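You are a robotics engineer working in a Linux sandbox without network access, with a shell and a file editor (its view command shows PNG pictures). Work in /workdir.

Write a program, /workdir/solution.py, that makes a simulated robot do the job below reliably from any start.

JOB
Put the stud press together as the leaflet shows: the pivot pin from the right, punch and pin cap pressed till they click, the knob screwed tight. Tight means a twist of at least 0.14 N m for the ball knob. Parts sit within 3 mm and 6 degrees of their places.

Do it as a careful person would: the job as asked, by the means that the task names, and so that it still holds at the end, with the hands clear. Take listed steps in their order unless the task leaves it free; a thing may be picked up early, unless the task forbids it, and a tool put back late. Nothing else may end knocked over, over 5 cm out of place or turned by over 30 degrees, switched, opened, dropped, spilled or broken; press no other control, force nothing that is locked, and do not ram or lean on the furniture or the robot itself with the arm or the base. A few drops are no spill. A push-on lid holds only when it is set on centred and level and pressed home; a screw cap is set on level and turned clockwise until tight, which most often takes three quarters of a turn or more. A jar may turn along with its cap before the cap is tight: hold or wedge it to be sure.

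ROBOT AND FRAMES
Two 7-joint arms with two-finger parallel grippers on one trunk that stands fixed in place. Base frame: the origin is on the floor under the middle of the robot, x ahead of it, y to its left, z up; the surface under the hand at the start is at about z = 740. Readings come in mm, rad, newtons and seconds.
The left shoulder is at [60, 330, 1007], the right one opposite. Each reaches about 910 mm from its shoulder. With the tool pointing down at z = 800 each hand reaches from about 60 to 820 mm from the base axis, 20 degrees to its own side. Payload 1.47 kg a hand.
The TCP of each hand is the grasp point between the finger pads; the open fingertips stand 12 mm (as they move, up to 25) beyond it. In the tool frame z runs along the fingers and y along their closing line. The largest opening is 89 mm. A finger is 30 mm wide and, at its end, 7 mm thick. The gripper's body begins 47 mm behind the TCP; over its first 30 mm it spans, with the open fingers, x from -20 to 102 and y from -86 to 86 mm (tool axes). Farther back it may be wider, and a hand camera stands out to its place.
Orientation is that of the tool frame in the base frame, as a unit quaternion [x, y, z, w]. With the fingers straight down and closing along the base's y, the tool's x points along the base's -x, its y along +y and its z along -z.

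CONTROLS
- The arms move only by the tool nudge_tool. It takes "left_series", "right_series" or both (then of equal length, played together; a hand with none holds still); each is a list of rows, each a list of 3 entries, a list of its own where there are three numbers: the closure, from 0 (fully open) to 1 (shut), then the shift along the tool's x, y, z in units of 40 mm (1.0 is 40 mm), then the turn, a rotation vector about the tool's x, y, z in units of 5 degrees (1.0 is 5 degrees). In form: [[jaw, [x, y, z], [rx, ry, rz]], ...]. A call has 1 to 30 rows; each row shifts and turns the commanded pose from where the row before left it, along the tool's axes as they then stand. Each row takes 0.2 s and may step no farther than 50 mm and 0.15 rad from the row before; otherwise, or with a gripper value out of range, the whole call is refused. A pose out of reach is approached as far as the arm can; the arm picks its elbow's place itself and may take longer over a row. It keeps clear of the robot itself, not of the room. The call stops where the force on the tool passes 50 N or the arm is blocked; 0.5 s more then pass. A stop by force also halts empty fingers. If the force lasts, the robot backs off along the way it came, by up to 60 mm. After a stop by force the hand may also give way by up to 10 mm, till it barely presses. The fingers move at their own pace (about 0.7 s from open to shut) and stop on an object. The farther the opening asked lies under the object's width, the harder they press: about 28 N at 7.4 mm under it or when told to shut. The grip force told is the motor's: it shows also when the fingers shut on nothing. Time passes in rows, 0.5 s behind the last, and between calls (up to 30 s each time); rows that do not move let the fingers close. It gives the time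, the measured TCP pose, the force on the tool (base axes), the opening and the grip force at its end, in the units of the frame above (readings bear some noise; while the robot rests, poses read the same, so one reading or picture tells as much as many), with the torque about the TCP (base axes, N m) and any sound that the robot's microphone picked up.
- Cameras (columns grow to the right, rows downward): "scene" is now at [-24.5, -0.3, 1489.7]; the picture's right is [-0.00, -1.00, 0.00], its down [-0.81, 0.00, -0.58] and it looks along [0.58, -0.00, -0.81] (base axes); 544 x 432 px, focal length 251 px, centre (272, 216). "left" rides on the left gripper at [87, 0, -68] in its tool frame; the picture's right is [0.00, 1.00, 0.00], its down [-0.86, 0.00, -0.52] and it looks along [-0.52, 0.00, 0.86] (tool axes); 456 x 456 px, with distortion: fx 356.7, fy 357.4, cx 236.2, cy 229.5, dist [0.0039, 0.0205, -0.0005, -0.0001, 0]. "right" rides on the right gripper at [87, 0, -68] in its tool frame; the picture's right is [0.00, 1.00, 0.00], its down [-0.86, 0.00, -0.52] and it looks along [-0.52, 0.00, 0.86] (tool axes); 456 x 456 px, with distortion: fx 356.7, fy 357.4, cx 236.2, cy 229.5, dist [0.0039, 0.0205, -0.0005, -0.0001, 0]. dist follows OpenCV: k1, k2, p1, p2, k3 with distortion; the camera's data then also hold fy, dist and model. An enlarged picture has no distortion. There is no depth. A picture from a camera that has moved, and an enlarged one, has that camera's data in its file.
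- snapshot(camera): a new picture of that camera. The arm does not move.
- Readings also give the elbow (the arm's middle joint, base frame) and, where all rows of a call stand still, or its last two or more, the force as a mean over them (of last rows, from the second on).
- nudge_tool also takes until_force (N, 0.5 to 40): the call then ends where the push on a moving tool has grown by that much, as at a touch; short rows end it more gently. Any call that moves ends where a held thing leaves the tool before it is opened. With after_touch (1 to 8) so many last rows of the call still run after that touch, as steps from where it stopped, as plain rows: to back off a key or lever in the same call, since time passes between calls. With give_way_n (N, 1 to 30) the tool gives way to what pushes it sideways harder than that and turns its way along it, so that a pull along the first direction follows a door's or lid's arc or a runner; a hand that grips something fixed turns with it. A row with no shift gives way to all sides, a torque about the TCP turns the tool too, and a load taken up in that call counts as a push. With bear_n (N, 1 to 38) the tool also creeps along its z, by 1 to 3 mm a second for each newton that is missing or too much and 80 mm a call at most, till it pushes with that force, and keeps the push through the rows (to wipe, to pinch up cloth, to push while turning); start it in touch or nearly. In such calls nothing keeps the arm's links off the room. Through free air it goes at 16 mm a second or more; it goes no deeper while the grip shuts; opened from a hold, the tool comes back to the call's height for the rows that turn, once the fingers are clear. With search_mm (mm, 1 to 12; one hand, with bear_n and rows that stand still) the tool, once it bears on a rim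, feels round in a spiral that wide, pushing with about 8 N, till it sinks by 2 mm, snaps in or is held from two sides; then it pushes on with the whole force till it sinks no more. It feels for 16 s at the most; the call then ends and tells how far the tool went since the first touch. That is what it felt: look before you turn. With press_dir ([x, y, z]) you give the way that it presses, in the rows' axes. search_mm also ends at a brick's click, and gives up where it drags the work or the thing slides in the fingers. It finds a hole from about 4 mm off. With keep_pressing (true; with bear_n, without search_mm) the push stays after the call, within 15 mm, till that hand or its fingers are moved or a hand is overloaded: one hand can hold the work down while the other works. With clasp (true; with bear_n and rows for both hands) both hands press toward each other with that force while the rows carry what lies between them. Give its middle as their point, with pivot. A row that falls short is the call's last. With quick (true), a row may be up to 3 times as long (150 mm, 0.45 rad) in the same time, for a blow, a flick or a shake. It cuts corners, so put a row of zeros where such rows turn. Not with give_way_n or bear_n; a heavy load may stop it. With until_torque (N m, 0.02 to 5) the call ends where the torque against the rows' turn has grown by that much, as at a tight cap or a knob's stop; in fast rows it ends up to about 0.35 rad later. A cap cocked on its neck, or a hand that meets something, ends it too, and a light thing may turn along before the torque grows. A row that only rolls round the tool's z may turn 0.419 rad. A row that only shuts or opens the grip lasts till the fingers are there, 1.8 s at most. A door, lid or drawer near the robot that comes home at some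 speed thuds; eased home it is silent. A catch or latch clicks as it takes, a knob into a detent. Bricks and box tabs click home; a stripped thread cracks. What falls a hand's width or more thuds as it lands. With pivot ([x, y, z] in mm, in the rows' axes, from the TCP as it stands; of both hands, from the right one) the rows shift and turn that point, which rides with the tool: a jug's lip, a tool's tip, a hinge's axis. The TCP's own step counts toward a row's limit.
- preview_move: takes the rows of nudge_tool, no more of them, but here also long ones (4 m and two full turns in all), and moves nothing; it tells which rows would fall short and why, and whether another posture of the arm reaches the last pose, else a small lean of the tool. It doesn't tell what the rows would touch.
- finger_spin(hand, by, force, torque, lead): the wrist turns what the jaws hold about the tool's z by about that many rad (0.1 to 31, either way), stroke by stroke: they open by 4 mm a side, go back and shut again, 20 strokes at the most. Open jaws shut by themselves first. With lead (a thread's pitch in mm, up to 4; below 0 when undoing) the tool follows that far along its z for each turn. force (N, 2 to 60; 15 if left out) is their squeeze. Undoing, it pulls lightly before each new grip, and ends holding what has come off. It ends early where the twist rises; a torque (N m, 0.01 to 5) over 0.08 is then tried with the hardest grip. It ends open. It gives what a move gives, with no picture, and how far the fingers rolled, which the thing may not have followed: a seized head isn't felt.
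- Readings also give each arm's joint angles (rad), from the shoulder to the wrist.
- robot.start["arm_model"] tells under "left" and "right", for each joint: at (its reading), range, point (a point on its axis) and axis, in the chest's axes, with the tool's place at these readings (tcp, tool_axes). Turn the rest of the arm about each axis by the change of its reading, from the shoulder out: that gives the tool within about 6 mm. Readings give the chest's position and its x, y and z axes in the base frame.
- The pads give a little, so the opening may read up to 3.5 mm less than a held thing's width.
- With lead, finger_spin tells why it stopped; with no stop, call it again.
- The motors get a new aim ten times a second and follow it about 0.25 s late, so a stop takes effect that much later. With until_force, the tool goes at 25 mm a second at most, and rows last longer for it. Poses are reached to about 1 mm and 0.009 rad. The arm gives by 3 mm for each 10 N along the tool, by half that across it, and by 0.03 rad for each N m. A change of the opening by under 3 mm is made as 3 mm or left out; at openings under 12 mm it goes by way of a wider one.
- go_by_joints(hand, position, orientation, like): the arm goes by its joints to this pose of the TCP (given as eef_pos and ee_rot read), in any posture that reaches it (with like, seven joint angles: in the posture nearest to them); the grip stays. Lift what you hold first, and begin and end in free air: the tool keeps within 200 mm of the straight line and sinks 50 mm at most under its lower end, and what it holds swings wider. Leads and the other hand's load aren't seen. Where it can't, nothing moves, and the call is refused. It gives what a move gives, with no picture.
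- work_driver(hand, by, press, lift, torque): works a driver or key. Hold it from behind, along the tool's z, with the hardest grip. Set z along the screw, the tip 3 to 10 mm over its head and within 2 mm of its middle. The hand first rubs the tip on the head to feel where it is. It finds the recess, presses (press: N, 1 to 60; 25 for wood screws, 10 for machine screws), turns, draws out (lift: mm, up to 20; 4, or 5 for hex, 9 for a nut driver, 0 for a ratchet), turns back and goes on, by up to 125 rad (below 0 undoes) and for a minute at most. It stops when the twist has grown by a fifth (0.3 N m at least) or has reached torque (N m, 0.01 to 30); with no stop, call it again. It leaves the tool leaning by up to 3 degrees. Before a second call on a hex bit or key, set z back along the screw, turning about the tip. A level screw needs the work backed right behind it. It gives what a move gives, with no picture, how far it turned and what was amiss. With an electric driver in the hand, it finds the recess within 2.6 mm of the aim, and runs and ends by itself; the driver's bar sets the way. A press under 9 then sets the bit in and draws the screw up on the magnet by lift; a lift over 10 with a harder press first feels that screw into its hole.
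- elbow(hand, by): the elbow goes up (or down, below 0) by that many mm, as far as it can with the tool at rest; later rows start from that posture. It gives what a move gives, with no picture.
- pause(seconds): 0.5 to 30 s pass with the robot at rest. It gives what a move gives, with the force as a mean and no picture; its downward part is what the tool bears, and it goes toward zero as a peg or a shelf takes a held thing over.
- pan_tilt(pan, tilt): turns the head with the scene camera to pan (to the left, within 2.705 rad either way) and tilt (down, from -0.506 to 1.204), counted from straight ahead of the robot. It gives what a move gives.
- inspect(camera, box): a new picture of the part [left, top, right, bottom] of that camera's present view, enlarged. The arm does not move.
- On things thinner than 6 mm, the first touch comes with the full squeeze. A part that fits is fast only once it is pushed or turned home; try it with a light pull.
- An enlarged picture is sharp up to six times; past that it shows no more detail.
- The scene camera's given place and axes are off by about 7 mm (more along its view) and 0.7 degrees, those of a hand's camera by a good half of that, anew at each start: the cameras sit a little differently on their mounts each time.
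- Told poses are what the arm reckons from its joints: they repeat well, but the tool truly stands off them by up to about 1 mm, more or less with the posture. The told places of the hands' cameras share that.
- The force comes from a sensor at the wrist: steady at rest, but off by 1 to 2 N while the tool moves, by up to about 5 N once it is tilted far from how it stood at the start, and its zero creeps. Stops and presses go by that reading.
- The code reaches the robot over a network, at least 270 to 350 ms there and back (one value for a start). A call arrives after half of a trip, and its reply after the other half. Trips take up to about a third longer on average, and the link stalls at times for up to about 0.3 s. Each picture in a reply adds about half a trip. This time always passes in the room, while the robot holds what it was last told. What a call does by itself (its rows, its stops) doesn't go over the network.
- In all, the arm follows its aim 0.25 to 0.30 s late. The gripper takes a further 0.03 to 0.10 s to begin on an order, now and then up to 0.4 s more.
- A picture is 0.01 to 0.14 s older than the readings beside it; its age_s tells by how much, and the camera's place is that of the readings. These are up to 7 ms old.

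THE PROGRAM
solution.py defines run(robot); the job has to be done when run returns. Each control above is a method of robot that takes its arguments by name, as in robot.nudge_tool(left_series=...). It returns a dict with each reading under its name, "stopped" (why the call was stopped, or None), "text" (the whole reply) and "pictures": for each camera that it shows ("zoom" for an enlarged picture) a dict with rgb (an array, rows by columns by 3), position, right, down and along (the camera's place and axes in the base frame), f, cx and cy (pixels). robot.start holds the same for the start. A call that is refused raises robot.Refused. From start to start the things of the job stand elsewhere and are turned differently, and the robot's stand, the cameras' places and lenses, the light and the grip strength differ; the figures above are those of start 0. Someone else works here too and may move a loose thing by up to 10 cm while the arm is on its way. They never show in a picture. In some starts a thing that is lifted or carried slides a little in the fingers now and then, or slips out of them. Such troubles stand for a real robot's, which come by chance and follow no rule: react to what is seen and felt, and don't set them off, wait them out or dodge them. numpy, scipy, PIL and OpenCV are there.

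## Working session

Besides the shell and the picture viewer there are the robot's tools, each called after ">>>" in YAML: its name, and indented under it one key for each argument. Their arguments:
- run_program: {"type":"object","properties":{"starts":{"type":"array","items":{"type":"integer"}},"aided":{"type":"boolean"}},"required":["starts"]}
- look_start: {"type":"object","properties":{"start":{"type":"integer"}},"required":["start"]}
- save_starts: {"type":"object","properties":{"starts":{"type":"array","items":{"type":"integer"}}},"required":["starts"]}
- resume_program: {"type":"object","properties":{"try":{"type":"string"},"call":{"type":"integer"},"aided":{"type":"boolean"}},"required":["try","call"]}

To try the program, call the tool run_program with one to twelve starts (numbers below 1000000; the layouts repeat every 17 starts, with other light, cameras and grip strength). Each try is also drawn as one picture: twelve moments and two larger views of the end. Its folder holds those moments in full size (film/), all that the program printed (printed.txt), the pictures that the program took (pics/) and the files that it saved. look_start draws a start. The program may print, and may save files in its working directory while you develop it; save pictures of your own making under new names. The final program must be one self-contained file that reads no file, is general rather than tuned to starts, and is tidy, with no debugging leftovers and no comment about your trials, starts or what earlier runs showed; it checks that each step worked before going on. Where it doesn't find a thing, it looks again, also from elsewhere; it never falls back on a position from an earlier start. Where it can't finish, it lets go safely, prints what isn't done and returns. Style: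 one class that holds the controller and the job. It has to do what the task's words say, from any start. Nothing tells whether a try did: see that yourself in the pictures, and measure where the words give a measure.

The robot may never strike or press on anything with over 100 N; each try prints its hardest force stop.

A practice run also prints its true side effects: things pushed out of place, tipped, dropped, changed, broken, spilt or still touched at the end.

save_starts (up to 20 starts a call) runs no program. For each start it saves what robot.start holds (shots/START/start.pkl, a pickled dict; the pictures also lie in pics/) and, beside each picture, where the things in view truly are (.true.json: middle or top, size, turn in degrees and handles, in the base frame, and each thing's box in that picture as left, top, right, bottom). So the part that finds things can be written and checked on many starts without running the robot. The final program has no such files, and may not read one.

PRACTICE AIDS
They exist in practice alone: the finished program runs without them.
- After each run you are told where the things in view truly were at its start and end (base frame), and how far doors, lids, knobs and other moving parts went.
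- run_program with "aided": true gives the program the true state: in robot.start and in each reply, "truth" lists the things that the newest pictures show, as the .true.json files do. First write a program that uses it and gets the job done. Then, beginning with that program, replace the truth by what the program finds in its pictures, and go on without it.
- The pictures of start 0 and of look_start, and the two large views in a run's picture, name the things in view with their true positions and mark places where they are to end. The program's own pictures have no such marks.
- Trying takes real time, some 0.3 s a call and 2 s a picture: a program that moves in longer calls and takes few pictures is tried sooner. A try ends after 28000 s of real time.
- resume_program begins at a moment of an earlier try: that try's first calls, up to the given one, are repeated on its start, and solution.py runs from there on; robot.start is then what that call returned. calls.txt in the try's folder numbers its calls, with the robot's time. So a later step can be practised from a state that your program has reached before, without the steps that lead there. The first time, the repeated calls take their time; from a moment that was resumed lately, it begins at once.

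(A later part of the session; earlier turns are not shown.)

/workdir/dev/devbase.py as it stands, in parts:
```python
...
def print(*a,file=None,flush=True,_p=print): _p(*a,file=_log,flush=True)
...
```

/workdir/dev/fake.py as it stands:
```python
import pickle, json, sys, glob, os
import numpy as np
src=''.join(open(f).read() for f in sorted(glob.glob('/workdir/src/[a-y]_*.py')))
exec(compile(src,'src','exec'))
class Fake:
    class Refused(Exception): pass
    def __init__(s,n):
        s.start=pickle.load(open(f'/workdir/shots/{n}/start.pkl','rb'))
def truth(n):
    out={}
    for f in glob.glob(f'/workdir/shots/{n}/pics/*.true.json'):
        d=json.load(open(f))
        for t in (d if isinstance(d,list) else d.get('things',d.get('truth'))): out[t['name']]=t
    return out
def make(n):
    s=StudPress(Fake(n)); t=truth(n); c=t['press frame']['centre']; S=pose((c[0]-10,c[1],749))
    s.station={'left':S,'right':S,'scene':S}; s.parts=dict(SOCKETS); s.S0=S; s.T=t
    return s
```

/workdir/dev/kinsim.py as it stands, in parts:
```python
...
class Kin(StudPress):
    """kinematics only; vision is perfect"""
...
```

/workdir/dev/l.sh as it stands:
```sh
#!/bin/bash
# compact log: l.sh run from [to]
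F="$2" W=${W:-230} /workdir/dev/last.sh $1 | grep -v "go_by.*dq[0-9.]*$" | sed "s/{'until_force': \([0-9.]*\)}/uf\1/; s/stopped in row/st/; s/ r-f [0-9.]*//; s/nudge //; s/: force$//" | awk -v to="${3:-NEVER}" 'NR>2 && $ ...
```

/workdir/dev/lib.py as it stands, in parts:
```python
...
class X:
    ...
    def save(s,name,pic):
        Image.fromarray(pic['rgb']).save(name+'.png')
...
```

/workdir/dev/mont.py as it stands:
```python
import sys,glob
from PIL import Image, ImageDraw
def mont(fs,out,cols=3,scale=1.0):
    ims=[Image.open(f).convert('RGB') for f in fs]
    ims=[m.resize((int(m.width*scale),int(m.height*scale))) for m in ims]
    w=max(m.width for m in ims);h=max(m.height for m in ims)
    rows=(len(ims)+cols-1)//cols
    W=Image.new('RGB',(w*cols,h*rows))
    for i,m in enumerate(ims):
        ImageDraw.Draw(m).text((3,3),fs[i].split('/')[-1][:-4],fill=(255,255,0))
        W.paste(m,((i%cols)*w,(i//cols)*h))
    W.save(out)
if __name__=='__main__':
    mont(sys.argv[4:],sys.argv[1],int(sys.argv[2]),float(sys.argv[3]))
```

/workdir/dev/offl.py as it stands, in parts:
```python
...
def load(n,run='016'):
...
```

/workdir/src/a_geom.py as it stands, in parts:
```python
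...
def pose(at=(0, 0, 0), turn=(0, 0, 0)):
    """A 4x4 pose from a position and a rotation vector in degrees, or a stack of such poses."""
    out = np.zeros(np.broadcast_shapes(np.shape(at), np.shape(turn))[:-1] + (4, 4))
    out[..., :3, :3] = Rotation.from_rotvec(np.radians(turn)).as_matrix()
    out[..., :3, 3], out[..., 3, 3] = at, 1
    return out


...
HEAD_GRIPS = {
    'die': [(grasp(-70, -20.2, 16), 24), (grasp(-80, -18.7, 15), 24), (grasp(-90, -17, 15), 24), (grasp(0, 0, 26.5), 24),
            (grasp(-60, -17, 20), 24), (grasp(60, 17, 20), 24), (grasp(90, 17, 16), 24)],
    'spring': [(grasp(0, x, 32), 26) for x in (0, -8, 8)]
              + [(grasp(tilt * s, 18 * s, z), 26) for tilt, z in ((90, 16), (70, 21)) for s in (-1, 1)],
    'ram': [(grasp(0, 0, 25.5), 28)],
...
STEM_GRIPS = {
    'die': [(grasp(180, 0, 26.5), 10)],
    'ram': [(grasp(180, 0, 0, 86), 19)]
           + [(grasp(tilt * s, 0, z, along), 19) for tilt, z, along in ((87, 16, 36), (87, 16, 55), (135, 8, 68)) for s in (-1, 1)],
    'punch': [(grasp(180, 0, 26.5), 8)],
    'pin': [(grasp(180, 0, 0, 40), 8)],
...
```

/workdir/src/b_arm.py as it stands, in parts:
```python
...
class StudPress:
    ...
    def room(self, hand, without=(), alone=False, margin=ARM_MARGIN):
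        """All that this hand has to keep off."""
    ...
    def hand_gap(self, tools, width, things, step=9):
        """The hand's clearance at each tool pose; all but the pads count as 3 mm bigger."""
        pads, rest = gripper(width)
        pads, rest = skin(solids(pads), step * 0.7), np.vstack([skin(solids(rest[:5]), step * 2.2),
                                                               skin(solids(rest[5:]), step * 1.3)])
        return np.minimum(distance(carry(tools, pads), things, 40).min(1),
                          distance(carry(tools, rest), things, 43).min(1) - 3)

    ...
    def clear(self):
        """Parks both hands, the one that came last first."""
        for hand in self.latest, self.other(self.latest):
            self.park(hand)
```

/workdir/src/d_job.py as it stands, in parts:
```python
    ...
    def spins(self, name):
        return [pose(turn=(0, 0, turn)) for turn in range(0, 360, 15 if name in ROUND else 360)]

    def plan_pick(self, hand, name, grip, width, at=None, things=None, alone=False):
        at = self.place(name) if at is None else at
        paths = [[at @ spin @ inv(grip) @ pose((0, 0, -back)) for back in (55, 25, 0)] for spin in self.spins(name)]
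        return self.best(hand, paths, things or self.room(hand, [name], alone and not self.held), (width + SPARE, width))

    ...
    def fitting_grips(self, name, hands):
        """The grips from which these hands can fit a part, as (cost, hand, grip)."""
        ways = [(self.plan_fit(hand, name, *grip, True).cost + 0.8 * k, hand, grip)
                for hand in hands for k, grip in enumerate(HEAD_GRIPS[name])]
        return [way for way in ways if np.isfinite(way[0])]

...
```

```bash
cd /workdir && for s in 35 43 48; do echo == $s; tail -n 12 runs/039_start$s/printed.txt | cut -c1-250; grep -E "^At the|CHECKP|While|Not fitted|put together|twist|FAILED" runs/039_start$s/log.txt | cut -c1-250; done
```

```text
== 35
CHECKPOINT die 84 307 cpu 75 MB 1349
CHECKPOINT spring 121 367 cpu 83 MB 1349
CHECKPOINT ram 168 442 cpu 92 MB 1349
CHECKPOINT punch 236 553 cpu 106 MB 1349
CHECKPOINT lever 315 667 cpu 121 MB 1349
At the cap: no hand can take the cap.
At the cap: no hand can take the cap.
At the cap: no hand can take the cap.
At the cap: no hand can take the cap.
At the cap: no hand can take the cap.
At the cap: no hand can take the cap.
Not fitted: cap, knob.
== 43
CHECKPOINT die 86 286 cpu 74 MB 1357
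CHECKPOINT spring 133 359 cpu 82 MB 1357
At the ram: the ram slipped out.
CHECKPOINT ram 252 529 cpu 114 MB 1453
CHECKPOINT punch 328 645 cpu 128 MB 1453
CHECKPOINT lever 412 815 cpu 144 MB 1453
CHECKPOINT cap 463 951 cpu 155 MB 1453
#509 t1079 finge r [-127.9, -3.5, 248.6] w 48.3 F [-0.7, 0.3, -0.3] {'by': 8, 'force': 20, 'torque': 0.18, 'lead': 1.25}  fingers rolled: 5.219 | strokes: 4 | stopped: the twist at the wrist rose to the torque asked for
twist 0.24 32.6
CHECKPOINT knob 518 1358 cpu 165 MB 1453
The stud press is put together.
== 48
CHECKPOINT die 84 278 cpu 74 MB 1316
CHECKPOINT spring 126 345 cpu 82 MB 1316
CHECKPOINT ram 182 428 cpu 91 MB 1316
CHECKPOINT punch 255 536 cpu 105 MB 1316
At the lever: the pin doesn't go in.
At the lever: no room to lay the pin down.
At the lever: no room to lay the pin down.
At the lever: no room to lay the pin down.
At the lever: no room to lay the pin down.
At the lever: no room to lay the pin down.
While clearing up: no room to lay the pin down.
Not fitted: lever, pin, cap, knob.
```

```bash
cd /workdir && (dmesg 2>/dev/null | tail -5; cat /sys/fs/cgroup/memory.events /sys/fs/cgroup/memory.peak /sys/fs/cgroup/memory.max 2>/dev/null); grep -n " M[0-9]* cap" runs/039_start35/log.txt | cut -c1-250; cat dev/last.sh; dev/l.sh 039_start48 "CHECKPOINT punch" "At the lever" | cut -c1-200 | head -150
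```

```text
58:  M4 cap sllrr at [-145.1, 158.6, -9.1] ax [-0.035, -0.002, -0.999] d [0.0, 0.0, 0.0] 0.0 r-f 0.0 ev [0.34, 0.5, 0.49, -0.0, 0.25] sh  ('true', [-144.0, 159.0, -2.0], 0)
#!/bin/bash
# usage: last.sh [run-dir-prefix] ; env A=1 shows all moves, W width, F=from pattern
d=$(ls -d /workdir/runs/${1}* | tail -1); echo $d
python3 - "$d" <<'PY'
import sys,re,os
d=sys.argv[1]; A=os.environ.get('A'); W=int(os.environ.get('W',250)); F=os.environ.get('F'); N=int(os.environ.get('N',400))
on=not F; n=0
for l in open(d+'/log.txt'):
    l=l.rstrip()
    if F and re.search(F,l): on=True
    if not on or re.match(r'#\d+ (inspect|snapshot)',l): continue
    m=re.search(r"\('dq', ([\d.]+), \[.*\]\)",l)
    l=re.sub(r"\('dq', ([\d.]+), \[.*\]\)",r'dq\1',l)
    if not A and (re.search(r'dq0\.[01]\d*$',l) or re.search(r'nudge .*F \[[^\]]*\]$',l)): continue
    l=re.sub(r'; the commanded pose now lies.*','',l).replace('the force on the tool changed by as much as was asked','force').replace(' (left hand)','').replace(' (right hand)','')
    print(re.sub(r'  +',' ',l.replace(', ',' '))[:W]); n+=1
    if n>=N: break
PY
tail -3 $d/printed.txt
/workdir/runs/039_start48
CHECKPOINT punch 255 536 cpu 105 MB 1316
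 M28 frame s at [-0.0 -1.3 -0.0] ax [-0.0 0.0 1.0] d [0.0 -1.0 -0.0] 0.0 ev [0.32] sh [0.91] ('true' [10.0 -1.0 108.0] 0)
 M29 lever l at [89.9 -115.4 9.8] ax [-0.002 0.0 -1.0] d [-0.1 -0.5 -0.0] 0.1 ev [0.41] sh [0.89] ('true' [7.0 -115.0 16.0] 0)
#272 t508 l [14.6 -115.1 27.4] w 24.1 F [0.0 -0.3 0.2] uf7
 M30 lever srl at [38.6 -1.9 255.0] ax [0.002 -0.023 -1.0] d [1.2 -0.9 -0.4] 1.2 ev [0.11 0.22 0.18] sh [0.73 0.9 0.88] ('true' [-46.0 -1.0 261.0] 0)
 M31 lever srl at [37.9 -1.1 235.6] ax [0.0 0.012 -1.0] d [0.6 0.2 -0.4] 0.8 ev [0.15 0.14 0.18] sh [0.74 0.8 0.81] ('true' [-47.0 -1.0 241.0] 1)
 M32 lever srl at [4.7 -1.1 208.9] ax [-0.0 0.008 -1.0] d [-0.2 0.2 0.4] 0.3 ev [0.17 0.18 0.24] sh [0.81 0.93 0.86] ('true' [-80.0 -1.0 215.0] 1)
#295 t544 l [-39.4 -0.9 226.4] w 11.8 F [-0.0 -0.1 -1.3] uf2.5
 M33 lever srl at [37.6 -1.1 209.1] ax [-0.001 0.005 -1.0] d [0.4 -0.0 0.1] 0.2 ev [0.21 0.06 0.15] sh [0.79 0.93 0.88] ('true' [-48.0 -1.0 215.0] 0)
 M34 pin r at [89.4 -194.0 41.2] ax [-0.002 0.002 -1.0] d [-0.6 1.0 0.0] 0.2 ev [0.35] sh [0.93] ('true' [90.0 -195.0 28.0] 180)
#304 t557 r [89.6 -194.0 67.4] w 33.3 F [-0.0 0.1 -0.3] uf7
 M35 pin srl at [38.0 -83.8 205.5] ax [-0.0 1.0 0.012] d [-0.2 -2.4 0.6] 0.8 ev [0.04 0.47 -0.0] sh [0.74 0.84 0.3] ('true' [38.0 -70.0 205.0] 90)
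 M36 pin srl at [38.3 -60.8 205.1] ax [-0.01 1.0 -0.0] d [-0.1 0.2 0.1] 0.2 ev [-0.01 0.39 0.08] sh [0.1 0.77 0.67] ('true' [38.0 -47.0 204.0] 90)
#318 t577 r [38.4 -69.8 203.7] w 19.6 F [-1.5 0.4 -1.3] uf2.5 st 13
#321 t581 r [39.7 -71.0 204.3] w 19.6 F [-1.2 0.5 -1.2] uf2.5 st 4
#324 t584 r [38.5 -70.6 204.3] w 19.6 F [-1.1 0.3 -1.3] uf2.5 st 3
#327 t588 r [39.1 -70.7 204.8] w 19.6 F [-1.2 0.3 -1.4] uf2.5 st 3
#330 t591 r [37.9 -70.8 203.7] w 19.6 F [-1.3 0.5 -1.2] uf2.5 st 3
#333 t595 r [39.3 -70.7 204.4] w 19.6 F [-1.2 0.4 -1.5] uf2.5 st 3
#336 t598 r [39.3 -70.7 205.3] w 19.6 F [-1.4 0.4 -1.5] uf2.5 st 3
#339 t602 r [38.7 -70.5 203.8] w 19.6 F [-1.2 0.4 -1.1] uf2.5 st 3
#342 t606 r [38.6 -70.5 204.7] w 19.6 F [-1.5 0.1 -1.1] uf2.5 st 3
#345 t609 r [39.2 -70.7 204.1] w 19.6 F [-1.3 0.4 -1.3] uf2.5 st 3
#348 t613 r [38.3 -70.6 203.9] w 19.6 F [-1.2 0.4 -1.6] uf2.5 st 3
#351 t616 r [38.3 -70.6 204.9] w 19.6 F [-1.3 0.3 -1.4] uf2.5 st 3
#354 t620 r [39.1 -70.4 204.1] w 19.6 F [-1.3 0.1 -0.9] uf2.5 st 4
#357 t624 r [39.0 -70.2 204.2] w 19.6 F [-1.7 0.8 -1.4] uf2.5 st 3
#360 t627 r [38.5 -70.5 204.8] w 19.6 F [-1.2 0.4 -1.6] uf2.5 st 3
#363 t631 r [38.9 -70.5 203.7] w 19.6 F [-1.2 0.6 -1.1] uf2.5 st 3
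#366 t634 r [39.1 -70.5 204.5] w 19.6 F [-1.2 0.3 -1.3] uf2.5 st 3
#369 t638 r [39.1 -70.6 204.1] w 19.6 F [-1.4 0.3 -1.2] uf2.5 st 3
#372 t642 r [37.9 -70.2 203.9] w 19.6 F [-1.3 0.9 -1.4] uf2.5 st 3
#375 t645 r [39.7 -70.5 204.8] w 19.6 F [-1.4 0.3 -1.5] uf2.5 st 3
#378 t649 r [38.7 -70.2 204.3] w 19.6 F [-1.2 0.3 -1.1] uf2.5 st 4
#381 t653 r [39.0 -70.5 203.8] w 19.6 F [-1.1 0.5 -1.4] uf2.5 st 3
#384 t656 r [38.7 -70.4 204.4] w 19.6 F [-1.3 0.5 -1.3] uf2.5 st 3
#387 t661 r [39.0 -70.5 204.2] w 19.6 F [-1.5 0.4 -1.2] uf2.5 st 4
#390 t665 r [38.3 -70.4 204.8] w 19.6 F [-1.4 0.5 -1.3] uf2.5 st 3
#393 t668 r [39.1 -70.4 203.8] w 19.6 F [-1.5 0.5 -1.3] uf2.5 st 3
#396 t672 r [38.5 -68.9 204.5] w 19.6 F [-1.5 0.5 -1.5] uf2.5 st 5
#399 t676 r [39.2 -70.3 204.3] w 19.6 F [-1.5 0.3 -1.4] uf2.5 st 4
#402 t680 r [38.5 -70.5 204.4] w 19.6 F [-1.3 0.3 -1.2] uf2.5 st 3
#405 t684 r [39.4 -70.3 204.2] w 19.6 F [-1.3 0.3 -1.1] uf2.5 st 3
#408 t688 r [38.7 -70.2 205.1] w 19.6 F [-1.4 0.4 -1.5] uf2.5 st 3
#411 t692 r [38.1 -70.0 203.6] w 19.6 F [-1.4 0.9 -1.3] uf2.5 st 3
#414 t695 r [39.6 -70.2 204.5] w 19.6 F [-1.6 0.3 -1.4] uf2.5 st 4
#417 t699 r [38.3 -70.2 204.2] w 19.6 F [-1.4 0.3 -1.2] uf2.5 st 3
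#420 t703 r [39.2 -70.1 204.6] w 19.6 F [-1.4 0.0 -1.2] uf2.5 st 4
#423 t706 r [38.9 -70.3 204.3] w 19.6 F [-1.4 0.4 -1.3] uf2.5 st 3
#426 t711 r [38.9 -70.0 204.3] w 19.6 F [-1.4 0.0 -1.3] uf2.5 st 3
#429 t714 r [38.4 -70.2 203.9] w 19.6 F [-1.4 0.2 -1.1] uf2.5 st 3
#432 t718 r [39.2 -70.2 204.4] w 19.6 F [-1.3 0.1 -1.2] uf2.5 st 3
#435 t722 r [39.1 -70.1 204.4] w 19.6 F [-1.5 0.2 -1.5] uf2.5 st 3
```

```bash
cd /workdir && A=1 dev/l.sh 039_start48 "M33 lever" "#331" | cut -c1-200 | head -60; A=1 dev/l.sh 039_start48 "^#432" "NEVER" | cut -c1-200 | head -50; ls runs/039_start48/film
```

```text
/workdir/runs/039_start48
 M33 lever srl at [37.6 -1.1 209.1] ax [-0.001 0.005 -1.0] d [0.4 -0.0 0.1] 0.2 ev [0.21 0.06 0.15] sh [0.79 0.93 0.88] ('true' [-48.0 -1.0 215.0] 0)
#299 t548 l [-39.7 -0.9 223.1] w 11.8 F [-0.3 -0.1 -0.9]
#300 t551 r [-4.7 -150.6 297.1] w 33.3 F [-0.7 0.5 -0.4]
 M34 pin r at [89.4 -194.0 41.2] ax [-0.002 0.002 -1.0] d [-0.6 1.0 0.0] 0.2 ev [0.35] sh [0.93] ('true' [90.0 -195.0 28.0] 180)
#303 t555 r [90.0 -193.9 102.9] w 33.3 F [-0.1 0.0 0.1]
#304 t557 r [89.6 -194.0 67.4] w 33.3 F [-0.0 0.1 -0.3] uf7
#305 t558 r [89.8 -193.9 67.8] w 19.6 F [-0.1 0.2 -0.0]
#306 t560 r [89.5 -193.8 122.7] w 19.6 F [-0.0 0.2 -0.6]
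#309 t565 r [38.6 -107.9 205.0] w 19.6 F [-1.0 0.3 -1.6]
 M35 pin srl at [38.0 -83.8 205.5] ax [-0.0 1.0 0.012] d [-0.2 -2.4 0.6] 0.8 ev [0.04 0.47 -0.0] sh [0.74 0.84 0.3] ('true' [38.0 -70.0 205.0] 90)
#313 t570 r [39.1 -85.1 204.5] w 19.6 F [-1.2 0.7 -1.5]
 M36 pin srl at [38.3 -60.8 205.1] ax [-0.01 1.0 -0.0] d [-0.1 0.2 0.1] 0.2 ev [-0.01 0.39 0.08] sh [0.1 0.77 0.67] ('true' [38.0 -47.0 204.0] 90)
#317 t573 r [39.1 -85.3 204.7] w 19.6 F [-1.3 0.8 -1.3]
#318 t577 r [38.4 -69.8 203.7] w 19.6 F [-1.5 0.4 -1.3] uf2.5 st 13
#319 t578 r [39.2 -72.0 204.9] w 19.6 F [-1.3 1.0 -1.3]
#320 t579 l [-41.5 -0.0 223.8] w 11.8 F [-0.0 -0.4 -1.2]
#321 t581 r [39.7 -71.0 204.3] w 19.6 F [-1.2 0.5 -1.2] uf2.5 st 4
#322 t582 r [38.1 -71.6 204.4] w 19.6 F [-1.3 0.8 -1.6]
#323 t583 l [-41.6 -0.0 223.3] w 11.8 F [0.0 -0.7 -1.1]
#324 t584 r [38.5 -70.6 204.3] w 19.6 F [-1.1 0.3 -1.3] uf2.5 st 3
#325 t585 r [38.4 -71.9 205.4] w 19.6 F [-1.2 0.9 -1.5]
#326 t586 l [-41.3 -0.2 223.7] w 11.8 F [-0.0 -0.4 -1.2]
#327 t588 r [39.1 -70.7 204.8] w 19.6 F [-1.2 0.3 -1.4] uf2.5 st 3
#328 t589 r [38.7 -71.8 204.4] w 19.6 F [-1.5 0.9 -1.3]
#329 t590 l [-42.6 -0.0 223.5] w 11.8 F [0.0 -0.4 -0.9]
#330 t591 r [37.9 -70.8 203.7] w 19.6 F [-1.3 0.5 -1.2] uf2.5 st 3
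/workdir/runs/039_start48
#432 t718 r [39.2 -70.2 204.4] w 19.6 F [-1.3 0.1 -1.2] uf2.5 st 3
#433 t719 r [38.9 -71.4 204.6] w 19.6 F [-1.3 0.7 -1.3]
#434 t720 l [-40.3 0.3 222.8] w 11.8 F [-0.1 -0.3 -1.1]
#435 t722 r [39.1 -70.1 204.4] w 19.6 F [-1.5 0.2 -1.5] uf2.5 st 3
#436 t723 r [38.0 -72.4 204.1] w 19.6 F [-1.0 0.6 -1.3]
#437 t725 l [-41.8 0.5 226.0] w 11.8 F [0.1 -0.2 -1.3]
At the lever: the pin doesn't go in.
#438 t727 r [37.8 -95.9 204.7] w 19.6 F [-1.1 0.9 -1.3] uf8
#439 t730 l [-43.9 0.6 263.7] w 11.8 F [0.2 -0.0 -1.4] uf8
At the lever: no room to lay the pin down.
At the lever: no room to lay the pin down.
At the lever: no room to lay the pin down.
At the lever: no room to lay the pin down.
At the lever: no room to lay the pin down.
#452 t763 l [-30.1 -100.4 38.1] w 11.8 F [0.2 -0.2 -1.2] uf3
#453 t766 l [-29.5 -101.3 27.5] w 11.8 F [0.2 -0.2 0.1] uf3 st 9
#454 t768 l [-30.4 -100.1 26.4] w 23.3 F [0.1 0.0 0.1]
#455 t770 l [-30.1 -100.6 76.5] w 23.3 F [-0.2 -0.0 -0.1]
While clearing up: no room to lay the pin down.
Not fitted: lever pin cap knob.
00_0s.png
01_31s.png
02_68s.png
03_124s.png
04_156s.png
05_197s.png
06_259s.png
07_326s.png
08_404s.png
09_500s.png
10_654s.png
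11_776s.png
```

View /workdir/runs/039_start48/M36_pin.jpg

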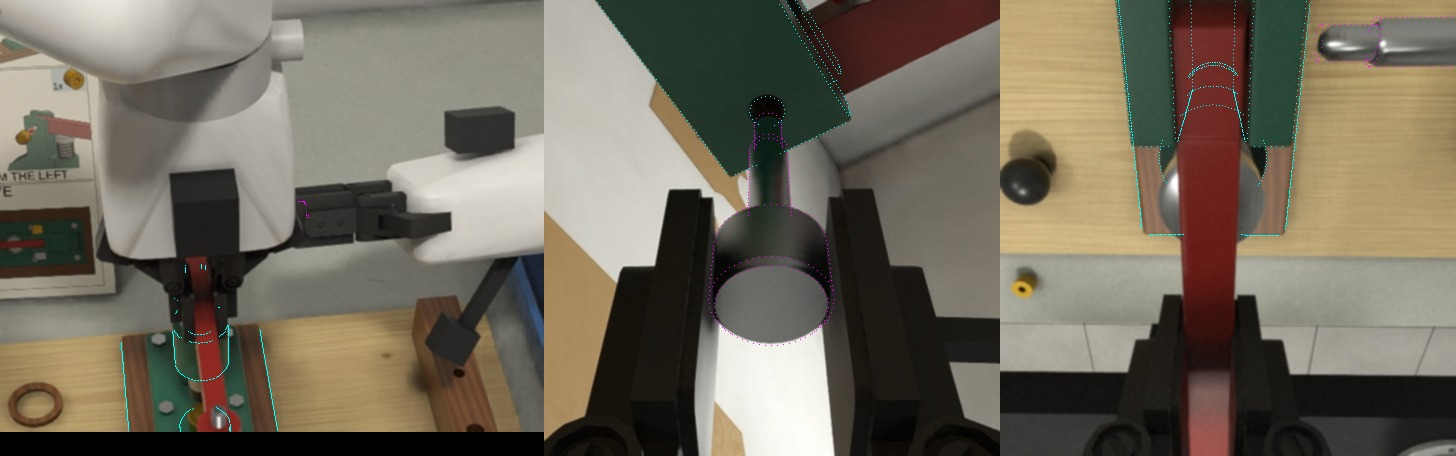

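```bash
cd /workdir && sed -n '295,326p' runs/039_start48/calls.txt | cut -c1-220; ls runs/039_start48/pics | tail -30 | tr '\n' ' '
```

```text
295 544.0 s nudge_tool
296 544.3 s inspect
297 544.9 s inspect
298 545.4 s inspect
299 548.5 s nudge_tool
300 551.0 s nudge_tool
301 552.8 s go_by_joints
302 553.1 s inspect
303 554.7 s nudge_tool
304 557.0 s nudge_tool
305 558.4 s nudge_tool
306 559.9 s nudge_tool
307 561.4 s go_by_joints
308 564.1 s go_by_joints
309 565.3 s nudge_tool
310 565.7 s inspect
311 566.2 s inspect
312 566.7 s inspect
313 569.5 s nudge_tool
314 569.8 s inspect
315 570.3 s inspect
316 570.9 s inspect
317 573.4 s nudge_tool
318 576.8 s nudge_tool
319 577.9 s nudge_tool
320 578.9 s nudge_tool
321 580.6 s nudge_tool
322 581.6 s nudge_tool
323 582.7 s nudge_tool
324 584.1 s nudge_tool
325 585.2 s nudge_tool
326 586.2 s nudge_tool
327_zoom.json 327_zoom.png 328_zoom.json 328_zoom.png 332_zoom.json 332_zoom.png 333_zoom.json 333_zoom.png 334_zoom.json 334_zoom.png 336_zoom.json 336_zoom.png 337_zoom.json 337_zoom.png 338_zoom.json 338_zoom.png 342_zoom.json 342_zoom.png 351_zoom.json 351_zoom.png 352_zoom.json 352_zoom.png 353_zoom.json 353_zoom.png 355_zoom.json 355_zoom.png 356_zoom.json 356_zoom.png 357_zoom.json 357_zoom.png 
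```

```bash
cd /workdir && for k in 336 337 338 351 352 353 355 356 357; do python3 -c "
import json,sys
d=json.load(open('runs/039_start48/pics/${k}_zoom.json')); print($k,{k:d[k] for k in d if k in('position','along','camera')})"; done; grep -n "^#29[3-9]\|^#30[0-9]" runs/039_start48/log.txt | cut -c1-260;  python3 dev/mont.py m1.png 3 1 runs/039_start48/film/10_654s.png runs/039_start48/film/11_776s.png
```

```text
336 {'position': [-24.7, -9.5, 1490.2], 'along': [0.5821, -0.0721, -0.8099]}
337 {'position': [515.2, -300.2, 1022.2], 'along': [-0.0025, 0.9894, -0.1449]}
338 {'position': [568.5, -42.0, 1043.5], 'along': [-0.5188, 0.0022, -0.8549]}
351 {'position': [-24.7, -9.5, 1490.2], 'along': [0.5821, -0.0721, -0.8099]}
352 {'position': [515.7, -218.1, 878.8], 'along': [0.2509, 0.8573, 0.4496]}
353 {'position': [567.9, -41.3, 1039.9], 'along': [-0.5184, 0.0022, -0.8551]}
355 {'position': [-24.7, -9.5, 1490.2], 'along': [0.5821, -0.0721, -0.8099]}
356 {'position': [516.7, -196.4, 879.1], 'along': [0.2432, 0.8633, 0.4423]}
357 {'position': [567.9, -41.3, 1039.9], 'along': [-0.5184, 0.0022, -0.8551]}
331:#293 inspect right
332:#294 inspect left
334:#295 t544 nudge l [-39.4, -0.9, 226.4] w 11.8 F [-0.0, -0.1, -1.3] {'until_force': 2.5}  
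335:#296 inspect scene
336:#297 inspect right
337:#298 inspect left
339:#299 t548 nudge l [-39.7, -0.9, 223.1] w 11.8 F [-0.3, -0.1, -0.9]   
340:#300 t551 nudge r [-4.7, -150.6, 297.1] w 33.3 F [-0.7, 0.5, -0.4]   
341:#301 t553 go_by r [89.9, -194.7, 122.4] w 33.3 F [0.4, -0.0, -0.5]  ('dq', 0.03, [0.8, 0.5, -0.8, 1.8, 0.4, 1.0, 1.2]) 
342:#302 inspect right
344:#303 t555 nudge r [90.0, -193.9, 102.9] w 33.3 F [-0.1, 0.0, 0.1]   
345:#304 t557 nudge r [89.6, -194.0, 67.4] w 33.3 F [-0.0, 0.1, -0.3] {'until_force': 7}  
346:#305 t558 nudge r [89.8, -193.9, 67.8] w 19.6 F [-0.1, 0.2, -0.0]   
347:#306 t560 nudge r [89.5, -193.8, 122.7] w 19.6 F [-0.0, 0.2, -0.6]   
348:#307 t561 go_by r [88.7, -192.5, 212.5] w 19.6 F [0.4, -0.2, -0.6]  ('dq', 0.02, [0.9, 0.4, -0.8, 1.7, 0.3, 1.2, 1.3]) 
349:#308 t564 go_by r [38.5, -133.3, 205.3] w 19.6 F [-1.2, 0.8, -1.5]  ('dq', 0.0, [0.2, 0.6, -0.4, 2.0, 1.5, 1.9, 1.2]) 
350:#309 t565 nudge r [38.6, -107.9, 205.0] w 19.6 F [-1.0, 0.3, -1.6]   
```

```bash
cd /workdir && for s in 35 43; do dev/l.sh 039_start$s "CHECKPOINT punch" "CHECKPOINT lever" | cut -c1-200 | head -40; done; for s in 4 10; do dev/l.sh 037_start$s "CHECKPOINT punch" "CHECKPOINT pin" | grep -E "M[0-9]+ pin|uf2.5"| cut -c1-200 | head -20; done
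```

```text
/workdir/runs/039_start35
CHECKPOINT punch 236 553 cpu 106 MB 1349
 M28 frame s at [-0.1 -2.0 -0.0] ax [-0.0 0.0 1.0] d [-0.2 -1.7 -0.0] 0.0 ev [0.32] sh [0.94] ('true' [10.0 -2.0 108.0] 0)
 M29 lever l at [13.8 -134.1 9.9] ax [-0.001 0.0 -1.0] d [0.2 -0.4 -0.0] 0.1 ev [0.5] sh [0.9] ('true' [-65.0 -108.0 16.0] 0)
#253 t460 l [-57.7 -111.4 27.3] w 24.1 F [0.2 0.2 -0.1] uf7
 M30 lever srl at [39.9 -0.8 254.6] ax [-0.0 -0.033 -0.999] d [1.7 0.6 -0.2] 2.1 ev [0.08 0.16 0.2] sh [0.93 0.91 0.75] ('true' [-45.0 -2.0 261.0] 0)
 M31 lever srl at [37.3 -1.1 235.3] ax [-0.002 0.022 -1.0] d [-0.0 0.4 0.9] 1.4 ev [0.07 0.18 0.15] sh [0.76 0.86 0.82] ('true' [-47.0 -2.0 241.0] 2)
 M32 lever srl at [5.0 -1.6 207.6] ax [0.002 0.007 -1.0] d [0.5 -0.3 -0.1] 0.2 ev [0.03 0.2 0.24] sh [0.86 0.89 0.86] ('true' [-80.0 -3.0 213.0] 1)
#276 t495 l [-39.2 -3.2 224.5] w 11.9 F [0.0 -0.3 -1.9] uf2.5
 M33 lever srl at [39.3 -1.1 207.9] ax [0.001 0.002 -1.0] d [1.1 0.2 -0.2] 0.3 ev [0.09 0.11 0.13] sh [0.93 0.96 0.84] ('true' [-47.0 -2.0 213.0] 0)
 M34 pin r at [89.9 -194.3 41.2] ax [-0.002 0.004 -1.0] d [-0.1 0.7 0.0] 0.3 ev [0.42] sh [0.92] ('true' [90.0 -195.0 28.0] 180)
#285 t508 r [89.9 -194.3 67.6] w 32.0 F [0.1 0.5 0.9] uf7
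 M35 pin srl at [39.6 -83.2 204.8] ax [-0.008 1.0 0.005] d [0.2 -1.5 -0.4] 0.6 ev [0.09 0.46 -0.0] sh [1.0 0.79 0.1] ('true' [40.0 -70.0 204.0] 90)
 M36 pin srl at [38.6 -62.1 205.2] ax [-0.019 1.0 0.003] d [-0.2 -0.4 -0.1] 0.2 ev [-0.0 0.43 0.04] sh [0.1 0.77 0.68] ('true' [39.0 -49.0 205.0] 90)
#299 t528 r [39.0 -69.6 205.0] w 19.5 F [-0.3 1.5 0.2] uf2.5 st 13
#302 t532 r [38.7 -62.2 205.3] w 19.5 F [-0.7 0.0 -0.3] uf2.5 st 10
#305 t539 r [38.4 -41.1 205.5] w 19.5 F [-0.3 -0.1 -0.6] uf2.5 st 18
 M37 pin srl at [38.0 -16.3 205.2] ax [-0.009 1.0 0.017] d [0.1 -0.2 0.5] 1.0 ev [-0.02 0.22 0.19] sh [0.52 0.94 0.63] ('true' [38.0 -3.0 205.0] 90)
 M38 lever srl at [37.8 -1.0 205.2] ax [0.019 0.011 -1.0] d [0.2 0.5 -1.3] 1.2 ev [0.15 0.14 0.4] sh [0.88 1.0 0.88] ('true' [-46.0 -2.0 209.0] 1)
/workdir/runs/039_start43
CHECKPOINT punch 328 645 cpu 128 MB 1453
 M36 frame s at [-0.2 -2.8 -0.0] ax [-0.0 0.0 1.0] d [-0.0 -2.3 -0.0] 0.0 ev [0.28] sh [0.91] ('true' [10.0 -2.0 108.0] 0)
 M37 lever l at [89.2 -114.9 9.7] ax [-0.004 -0.001 -1.0] d [-0.6 -0.2 0.0] 0.2 ev [0.46] sh [0.87] ('true' [6.0 -115.0 16.0] 0)
#347 t648 l [14.6 -115.0 26.7] w 24.0 F [-0.3 -0.2 -0.1] uf7
 M38 lever srl at [38.9 -2.6 254.9] ax [-0.001 -0.027 -1.0] d [1.1 -0.0 0.5] 1.4 ev [0.05 0.21 0.25] sh [0.76 0.89 0.78] ('true' [-45.0 -3.0 261.0] 0)
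 M39 lever srl at [37.3 -2.2 235.1] ax [-0.001 0.009 -1.0] d [-0.1 -0.1 0.1] 0.7 ev [0.06 0.15 0.22] sh [0.84 0.92 0.81] ('true' [-47.0 -3.0 241.0] 1)
 M40 lever srl at [5.6 -2.1 208.5] ax [0.002 0.005 -1.0] d [0.5 0.4 0.1] 0.5 ev [0.07 0.14 0.18] sh [0.9 0.8 0.76] ('true' [-79.0 -3.0 214.0] 0)
#370 t682 l [-63.7 -2.8 223.8] w 12.2 F [-0.3 -0.1 -1.5] uf2.5 st 8
#372 t688 l [-38.8 -3.9 224.9] w 12.2 F [-0.2 0.0 -1.3] uf2.5
 M41 lever srl at [38.1 -1.8 208.5] ax [-0.003 -0.002 -1.0] d [0.5 0.0 0.2] 0.1 ev [0.11 0.06 0.15] sh [0.8 0.97 0.84] ('true' [-47.0 -4.0 215.0] 0)
 M42 pin r at [89.6 -194.1 41.2] ax [-0.002 0.004 -1.0] d [-0.5 0.9 0.0] 0.3 ev [0.38] sh [0.96] ('true' [90.0 -195.0 28.0] 180)
#381 t702 r [89.9 -194.4 67.8] w 32.0 F [-0.6 -0.1 -0.0] uf7
 M43 pin srl at [38.6 -84.6 204.1] ax [-0.013 1.0 0.006] d [-0.4 -2.1 -0.2] 0.5 ev [0.14 0.41 -0.0] sh [0.84 0.82 0.6] ('true' [39.0 -71.0 204.0] 90)
 M44 pin srl at [38.2 -62.9 204.7] ax [-0.016 1.0 -0.004] d [0.1 -0.1 -0.4] 0.1 ev [-0.0 0.38 0.09] sh [0.83 0.79 0.76] ('true' [38.0 -49.0 204.0] 91)
#396 t725 r [38.9 -61.4 205.4] w 19.5 F [-0.5 0.3 0.2] uf2.5 st 19
#399 t729 r [39.1 -60.9 205.6] w 19.5 F [-0.4 1.0 -0.2] uf2.5 st 4
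#402 t736 r [38.2 -41.3 205.5] w 19.5 F [-0.4 0.4 0.1] uf2.5 st 17
 M45 pin srl at [37.6 -16.8 205.7] ax [-0.009 1.0 0.011] d [-0.1 0.0 0.9] 0.7 ev [0.0 0.24 0.15] sh [0.85 0.97 0.65] ('true' [38.0 -3.0 205.0] 90)
 M46 lever srl at [37.5 -1.7 205.2] ax [0.019 0.003 -1.0] d [-0.1 -0.6 -1.3] 1.1 ev [0.19 0.14 0.37] sh [0.89 1.0 0.88] ('true' [-46.0 -4.0 209.0] 1)
#275 t521 l [-38.1 -2.4 225.2] w 12.2 F [0.5 0.9 -1.4] uf2.5
 M30 pin r at [89.6 -194.3 41.2] ax [0.002 0.005 -1.0] d [-0.4 0.7 0.0] 0.3 ev [0.34] sh [0.97] ('true' [90.0 -195.0 28.0] 180)
 M31 pin srl at [37.0 -80.7 205.2] ax [0.025 1.0 0.002] d [-0.6 0.0 0.4] 1.5 ev [0.13 0.39 -0.0] sh [0.68 0.78 0.4] ('true' [37.0 -68.0 205.0] 90)
 M32 pin srl at [37.2 -60.3 204.9] ax [-0.014 1.0 0.002] d [-0.3 -0.3 -0.0] 0.7 ev [0.05 0.45 0.18] sh [0.6 0.82 0.7] ('true' [37.0 -47.0 204.0] 90)
#303 t561 r [38.7 -71.3 204.3] w 19.8 F [0.6 2.7 1.6] uf2.5 st 12
#306 t566 r [39.8 -62.1 204.7] w 19.8 F [-0.3 2.1 1.3] uf2.5 st 10
#309 t574 r [39.4 -41.1 204.7] w 19.8 F [1.4 2.0 2.0] uf2.5 st 18
 M33 pin srl at [38.1 -14.6 205.1] ax [-0.01 1.0 0.004] d [0.2 0.0 0.3] 0.6 ev [-0.03 0.19 0.19] sh [0.71 0.97 0.46] ('true' [38.0 -2.0 205.0] 90)
#267 t500 l [-37.2 -1.8 227.9] w 12.0 F [-0.4 -0.1 -1.1] uf2.5
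 M30 pin r at [90.6 -194.4 41.2] ax [0.003 0.004 -1.0] d [0.7 0.6 0.0] 0.3 ev [0.37] sh [0.98] ('true' [90.0 -195.0 28.0] 180)
 M31 pin srl at [37.6 -76.0 204.0] ax [0.002 1.0 -0.001] d [0.0 5.1 -0.4] 0.3 ev [0.07 0.4 -0.0] sh [0.57 0.82 0.54] ('true' [37.0 -62.0 203.0] 90)
 M32 pin srl at [38.5 -60.3 205.0] ax [-0.007 1.0 -0.001] d [0.5 0.1 -0.1] 0.4 ev [0.01 0.43 0.11] sh [0.5 0.84 0.64] ('true' [37.0 -47.0 204.0] 90)
#294 t544 r [37.3 -47.3 205.7] w 19.6 F [1.9 -1.0 -0.5] uf2.5
#295 t546 r [37.5 -46.3 205.2] w 19.6 F [1.4 -1.0 0.3] uf2.5 st 3
 M33 pin srl at [37.7 -14.4 205.2] ax [-0.025 1.0 0.003] d [-0.3 0.2 0.4] 1.5 ev [-0.02 0.12 0.19] sh [0.8 0.84 0.53] ('true' [37.0 -1.0 205.0] 90)
```

```bash
cd /workdir && grep -E "^#(318|321|396) " runs/039_start48/log.txt | cut -c1-600; grep -E "^#[0-9]+ t[0-9]+ nudge l" runs/039_start48/log.txt | awk '{n=substr($1,2)+0; if(n>=319&&n<=437) print $5,$6,$7}' | tr -d '[],' | tr '\n' ';'; echo; for s in 35 43; do A=1 dev/l.sh 039_start$s "M(33|41) lever" "M(37|45) pin" | grep -E "^#[0-9]+ t[0-9]+ l|uf2.5"; done
```

```text
#318 t577 nudge r [38.4, -69.8, 203.7] w 19.6 F [-1.5, 0.4, -1.3] {'until_force': 2.5}  stopped in row 13 (right hand): the force on the tool changed by as much as was asked; the commanded pose now lies on the row's line, as far along as the tool got
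#321 t581 nudge r [39.7, -71.0, 204.3] w 19.6 F [-1.2, 0.5, -1.2] {'until_force': 2.5}  stopped in row 4 (right hand): the force on the tool changed by as much as was asked; the commanded pose now lies on the row's line, as far along as the tool got
#396 t672 nudge r [38.5, -68.9, 204.5] w 19.6 F [-1.5, 0.5, -1.5] {'until_force': 2.5}  stopped in row 5 (right hand): the force on the tool changed by as much as was asked; the commanded pose now lies on the row's line, as far along as the tool got
-41.5 -0.0 223.8;-41.6 -0.0 223.3;-41.3 -0.2 223.7;-42.6 -0.0 223.5;-41.4 -0.1 222.8;-42.4 -0.1 224.0;-42.3 -0.1 222.7;-40.9 -0.2 223.2;-42.6 -0.0 223.6;-41.2 0.1 221.9;-41.3 -0.0 223.8;-42.4 -0.0 222.3;-40.1 0.0 222.4;-42.2 -0.1 223.8;-41.7 -0.1 221.6;-40.5 0.0 222.8;-42.9 -0.0 223.0;-40.3 -0.3 221.4;-42.0 -0.0 223.0;-42.4 -0.1 221.4;-40.6 -0.1 221.6;-42.7 0.2 223.4;-41.2 -0.1 221.1;-41.0 -0.3 223.6;-43.0 -0.0 222.4;-40.2 0.0 221.4;-42.5 0.2 223.4;-41.9 -0.0 221.3;-39.9 -0.1 224.3;-42.9 -0.1 223.6;-40.5 -0.2 222.0;-41.4 -0.0 224.5;-42.6 0.1 221.8;-40.0 -0.1 222.0;-43.5 -0.1 223.7;-42.1 0.2 221.1;-41.1 0.2 224.4;-44.5 0.3 223.0;-40.3 0.3 222.8;-41.8 0.5 226.0;
#280 t499 l [-40.3 -3.5 221.4] w 11.9 F [0.0 0.0 -1.8]
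#299 t528 r [39.0 -69.6 205.0] w 19.5 F [-0.3 1.5 0.2] uf2.5 st 13
#301 t530 l [-39.1 -3.3 221.9] w 11.9 F [0.0 0.2 -1.9]
#302 t532 r [38.7 -62.2 205.3] w 19.5 F [-0.7 0.0 -0.3] uf2.5 st 10
#304 t534 l [-38.0 -3.3 221.3] w 11.9 F [-0.1 0.2 -1.8]
#305 t539 r [38.4 -41.1 205.5] w 19.5 F [-0.3 -0.1 -0.6] uf2.5 st 18
#308 t543 l [-38.0 -3.4 221.5] w 23.1 F [-0.1 0.2 -0.5]
#309 t545 l [-37.0 -3.1 271.3] w 23.1 F [0.0 0.2 -0.3]
#376 t693 l [-38.6 -3.9 221.6] w 12.2 F [-0.2 0.0 -1.2]
#396 t725 r [38.9 -61.4 205.4] w 19.5 F [-0.5 0.3 0.2] uf2.5 st 19
#398 t727 l [-37.8 -4.0 222.5] w 12.2 F [-0.8 -1.4 -1.2]
#399 t729 r [39.1 -60.9 205.6] w 19.5 F [-0.4 1.0 -0.2] uf2.5 st 4
#401 t731 l [-37.6 -3.8 221.8] w 12.2 F [-0.3 -1.2 -1.4]
#402 t736 r [38.2 -41.3 205.5] w 19.5 F [-0.4 0.4 0.1] uf2.5 st 17
#405 t740 l [-37.8 -3.8 221.7] w 24.3 F [-0.4 -0.2 -0.1]
#406 t742 l [-37.3 -3.8 272.8] w 24.3 F [-0.5 -0.1 -0.3]
```

```bash
cd /workdir && cat dev/offl.py | head -30; cat dev/diag.py; cat > dev/state.py <<'E'
# offline: load a checkpoint of a run into a Kin robot
import sys
_a=sys.argv; sys.argv=['x']; __name__='x'
exec(open('/workdir/dev/kinsim.py').read()); sys.argv=_a
def state(path,n):
    d=pickle.load(open(path,'rb')); s=Kin(Fake(n)); s.robot.start.update({k:d['read'][k] for k in('arm_model','chest axes','chest position')})
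    for k in('views','plain'): d.pop(k)
    s.__dict__.update(d); s.picks=[]; s.out=[]; s.t=time.time(); return s
E
cat > /tmp/t.py <<'E'
exec(open('/workdir/dev/state.py').read())
s=state('runs/039_start35/s_lever.pkl',1); s.clear()
print(s.parts['cap'].round(2))
fg=s.fitting_grips('cap',['left']); print([(round(c,1),g[0][:3,3].round(1).tolist()) for c,h,g in fg])
for h in s.hands:
  for g in HEAD_GRIPS['cap']+STEM_GRIPS['cap']:
    at=s.parts['cap']; things=s.room(h,['cap'],True)
    paths=np.array([[at @ spin @ inv(g[0]) @ pose((0, 0, -back)) for back in (55, 25, 0)] for spin in s.spins('cap')])
    gaps=np.min([s.hand_gap(paths.reshape(-1,4,4),w,things) for w in (30,18)],0).reshape(-1,3).min(1)
    print(h,g[0][:3,3].round(1),gaps.max().round(1),(gaps>0.4).sum(),s.plan_pick(h,'cap',*g,alone=True).cost)
E
OMP_NUM_THREADS=1 python3 /tmp/t.py
```

```text
exec(open('/workdir/dev/fake.py').read())
import time
from PIL import Image
np.set_printoptions(precision=2,suppress=True,linewidth=170)
NAMES={'cup die':'die','return spring':'spring','press ram':'ram','stud punch':'punch','press lever':'lever','pivot pin':'pin','pin cap':'cap','ball knob':'knob','stud press leaflet':'leaflet','press frame':'press'}
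def load(n,run='016'):
    st,V,T=pickle.load(open(f'/workdir/runs/{run}_start{n}/views.pkl','rb'))
    r=Fake(0); r.start=st; s=StudPress(r); T={NAMES[k]:v for k,v in T.items() if k in NAMES}
    c=T['press']['centre']; S=s.S0=pose((c[0]-10,c[1],749)); s.T=T
    s.station={k:S for k in ('left','right','scene')}; P=[]
    for cam,told,f,c,rgb,read,_ in V:
        s.read=read
        P.append(picture(cam,dict(position=told[:3,3],right=told[:3,0],down=told[:3,1],along=told[:3,2],f=f,cx=c[0]+.5,cy=c[1]+.5,rgb=rgb),sum((moved(s.body(h),S) for h in s.hands),[])))
        P[-1].raw=rgb; P[-1].tool={h:S@s.tool(h) for h in s.hands}
    return s,P
def draw(s,view,items,crop=None,scale=2,name='press'):
    im=cv2.resize(np.ascontiguousarray(getattr(view,'raw',view.rgb.astype(np.uint8))),None,fx=scale,fy=scale,interpolation=cv2.INTER_CUBIC)
    E=s.eye(view)
    for shapes,at in items:
        p,_=outline(shapes,(inv(at)@E)[:3,3],2.0); p=carry(at,p); p=p[cover(p,E[:3,3],s.screens(view,name))==0]
        for u in (project(view, carry(inv(E),p))+.5)*scale-.5:
            if 0<=u[0]<im.shape[1]-1 and 0<=u[1]<im.shape[0]-1: im[int(u[1]+.5),int(u[0]+.5)]=(255,0,255)
    if crop is not None:
        u=(project(view, carry(inv(E),np.array(crop[0],float)))*scale).astype(int); r=crop[1]
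        im=np.array(Image.fromarray(im).crop((u[0]-r,u[1]-r,u[0]+r,u[1]+r)))
    return im
def sheet(ims,cols,out='/tmp/m.png'):
    w=max(i.shape[1] for i in ims); h=max(i.shape[0] for i in ims)
    M=Image.new('RGB',(w*cols,h*((len(ims)+cols-1)//cols)))
    for k,i in enumerate(ims): M.paste(Image.fromarray(i),(w*(k%cols),h*(k//cols)))
import sys
exec(open('/workdir/dev/kinsim.py').read().split("V=False")[0]); V=False
ORDER=['die','spring','ram','punch','lever','pin','cap','knob']
for arg in sys.argv[1:]:
    n,name=arg.split(':'); s=kin(int(n))
    for h in s.hands: s.open_to(h,89); s.park(h)
    for k in ORDER[:ORDER.index(name)]: s.parts[k]=GOALS[k]
    at=s.parts[name]; print('==',n,name,at[:3,3].round(),'z',at[:3,2].round(2),'x',at[:3,0].round(2),'S',s.S0[:2,3], 'near',{k:v[:2,3].round().tolist() for k,v in s.parts.items() if k!=name and norm(v[:2,3]-at[:2,3])<100 and v[2,3]<60})
    for h in s.hands:
        out=[]
        for i,(grip,w) in enumerate(HEAD_GRIPS[name]+STEM_GRIPS.get(name,[])):
            things=s.room(h,[name],True)
            paths=np.array([[at@sp@inv(grip)@pose((0,0,-b)) for b in (55,25,0)] for sp in s.spins(name)])
            g=np.min([s.hand_gap(paths.reshape(-1,4,4),ww,things) for ww in (w+SPARE,w)],0).reshape(len(paths),-1).min(1)
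            p=s.plan_pick(h,name,grip,w,things=things).cost
            f=s.plan_fit(h,name,grip,w,True).cost if i<len(HEAD_GRIPS[name]) else np.nan
            out.append(f'{i}: gap {g.max():.1f}({(g>0.4).sum()}) pick {p:.1f} fit {f:.1f}')
        print(' ',h[0],' | '.join(out))
[[  -0.49   -0.87   -0.   -141.87]
 [  -0.87    0.49    0.    159.93]
 [   0.      0.     -1.     -9.  ]
 [   0.      0.      0.      1.  ]]
[(np.float64(0.7), [0.0, 0.0, 31.5]), (np.float64(1.8), [0.0, 0.0, 27.0]), (np.float64(2.3), [-9.0, 0.0, 31.5]), (np.float64(3.4), [-9.0, 0.0, 27.0]), (np.float64(3.9), [9.0, 0.0, 31.5]), (np.float64(5.0), [9.0, 0.0, 27.0]), (np.float64(6.1), [-17.5, 0.0, 18.5]), (np.float64(8.6), [17.5, 0.0, 18.5])]
left [ 0.   0.  31.5] -2.2 0 inf
left [ 0.  0. 27.] -2.7 0 inf
left [-9.   0.  31.5] 0.2 0 inf
left [-9.  0. 27.] 0.2 0 inf
left [ 9.   0.  31.5] 0.2 0 inf
left [ 9.  0. 27.] 0.2 0 inf
left [-17.5   0.   18.5] -39.5 0 inf
left [17.5  0.  18.5] -41.5 0 inf
left [ 0.   0.  18.5] -47.3 0 inf
left [-9.   0.  18.5] -47.3 0 inf
left [ 9.   0.  18.5] -47.3 0 inf
right [ 0.   0.  31.5] -2.2 0 inf
right [ 0.  0. 27.] -2.7 0 inf
right [-9.   0.  31.5] 0.2 0 inf
right [-9.  0. 27.] 0.2 0 inf
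right [ 9.   0.  31.5] 0.2 0 inf
right [ 9.  0. 27.] 0.2 0 inf
right [-17.5   0.   18.5] -39.5 0 inf
right [17.5  0.  18.5] -41.5 0 inf
right [ 0.   0.  18.5] -47.3 0 inf
right [-9.   0.  18.5] -47.3 0 inf
right [ 9.   0.  18.5] -47.3 0 inf
```

```bash
cd /workdir && python3 - <<'E'
from PIL import Image
ims=[Image.open(f'runs/039_start48/M{k}_lever.jpg') for k in (31,33)]
W=max(i.width for i in ims); M=Image.new('RGB',(W,sum(i.height for i in ims)))
y=0
for i in ims: M.paste(i,(0,y)); y+=i.height
M.save('m1.png')
E
```

```text
(no output)
```

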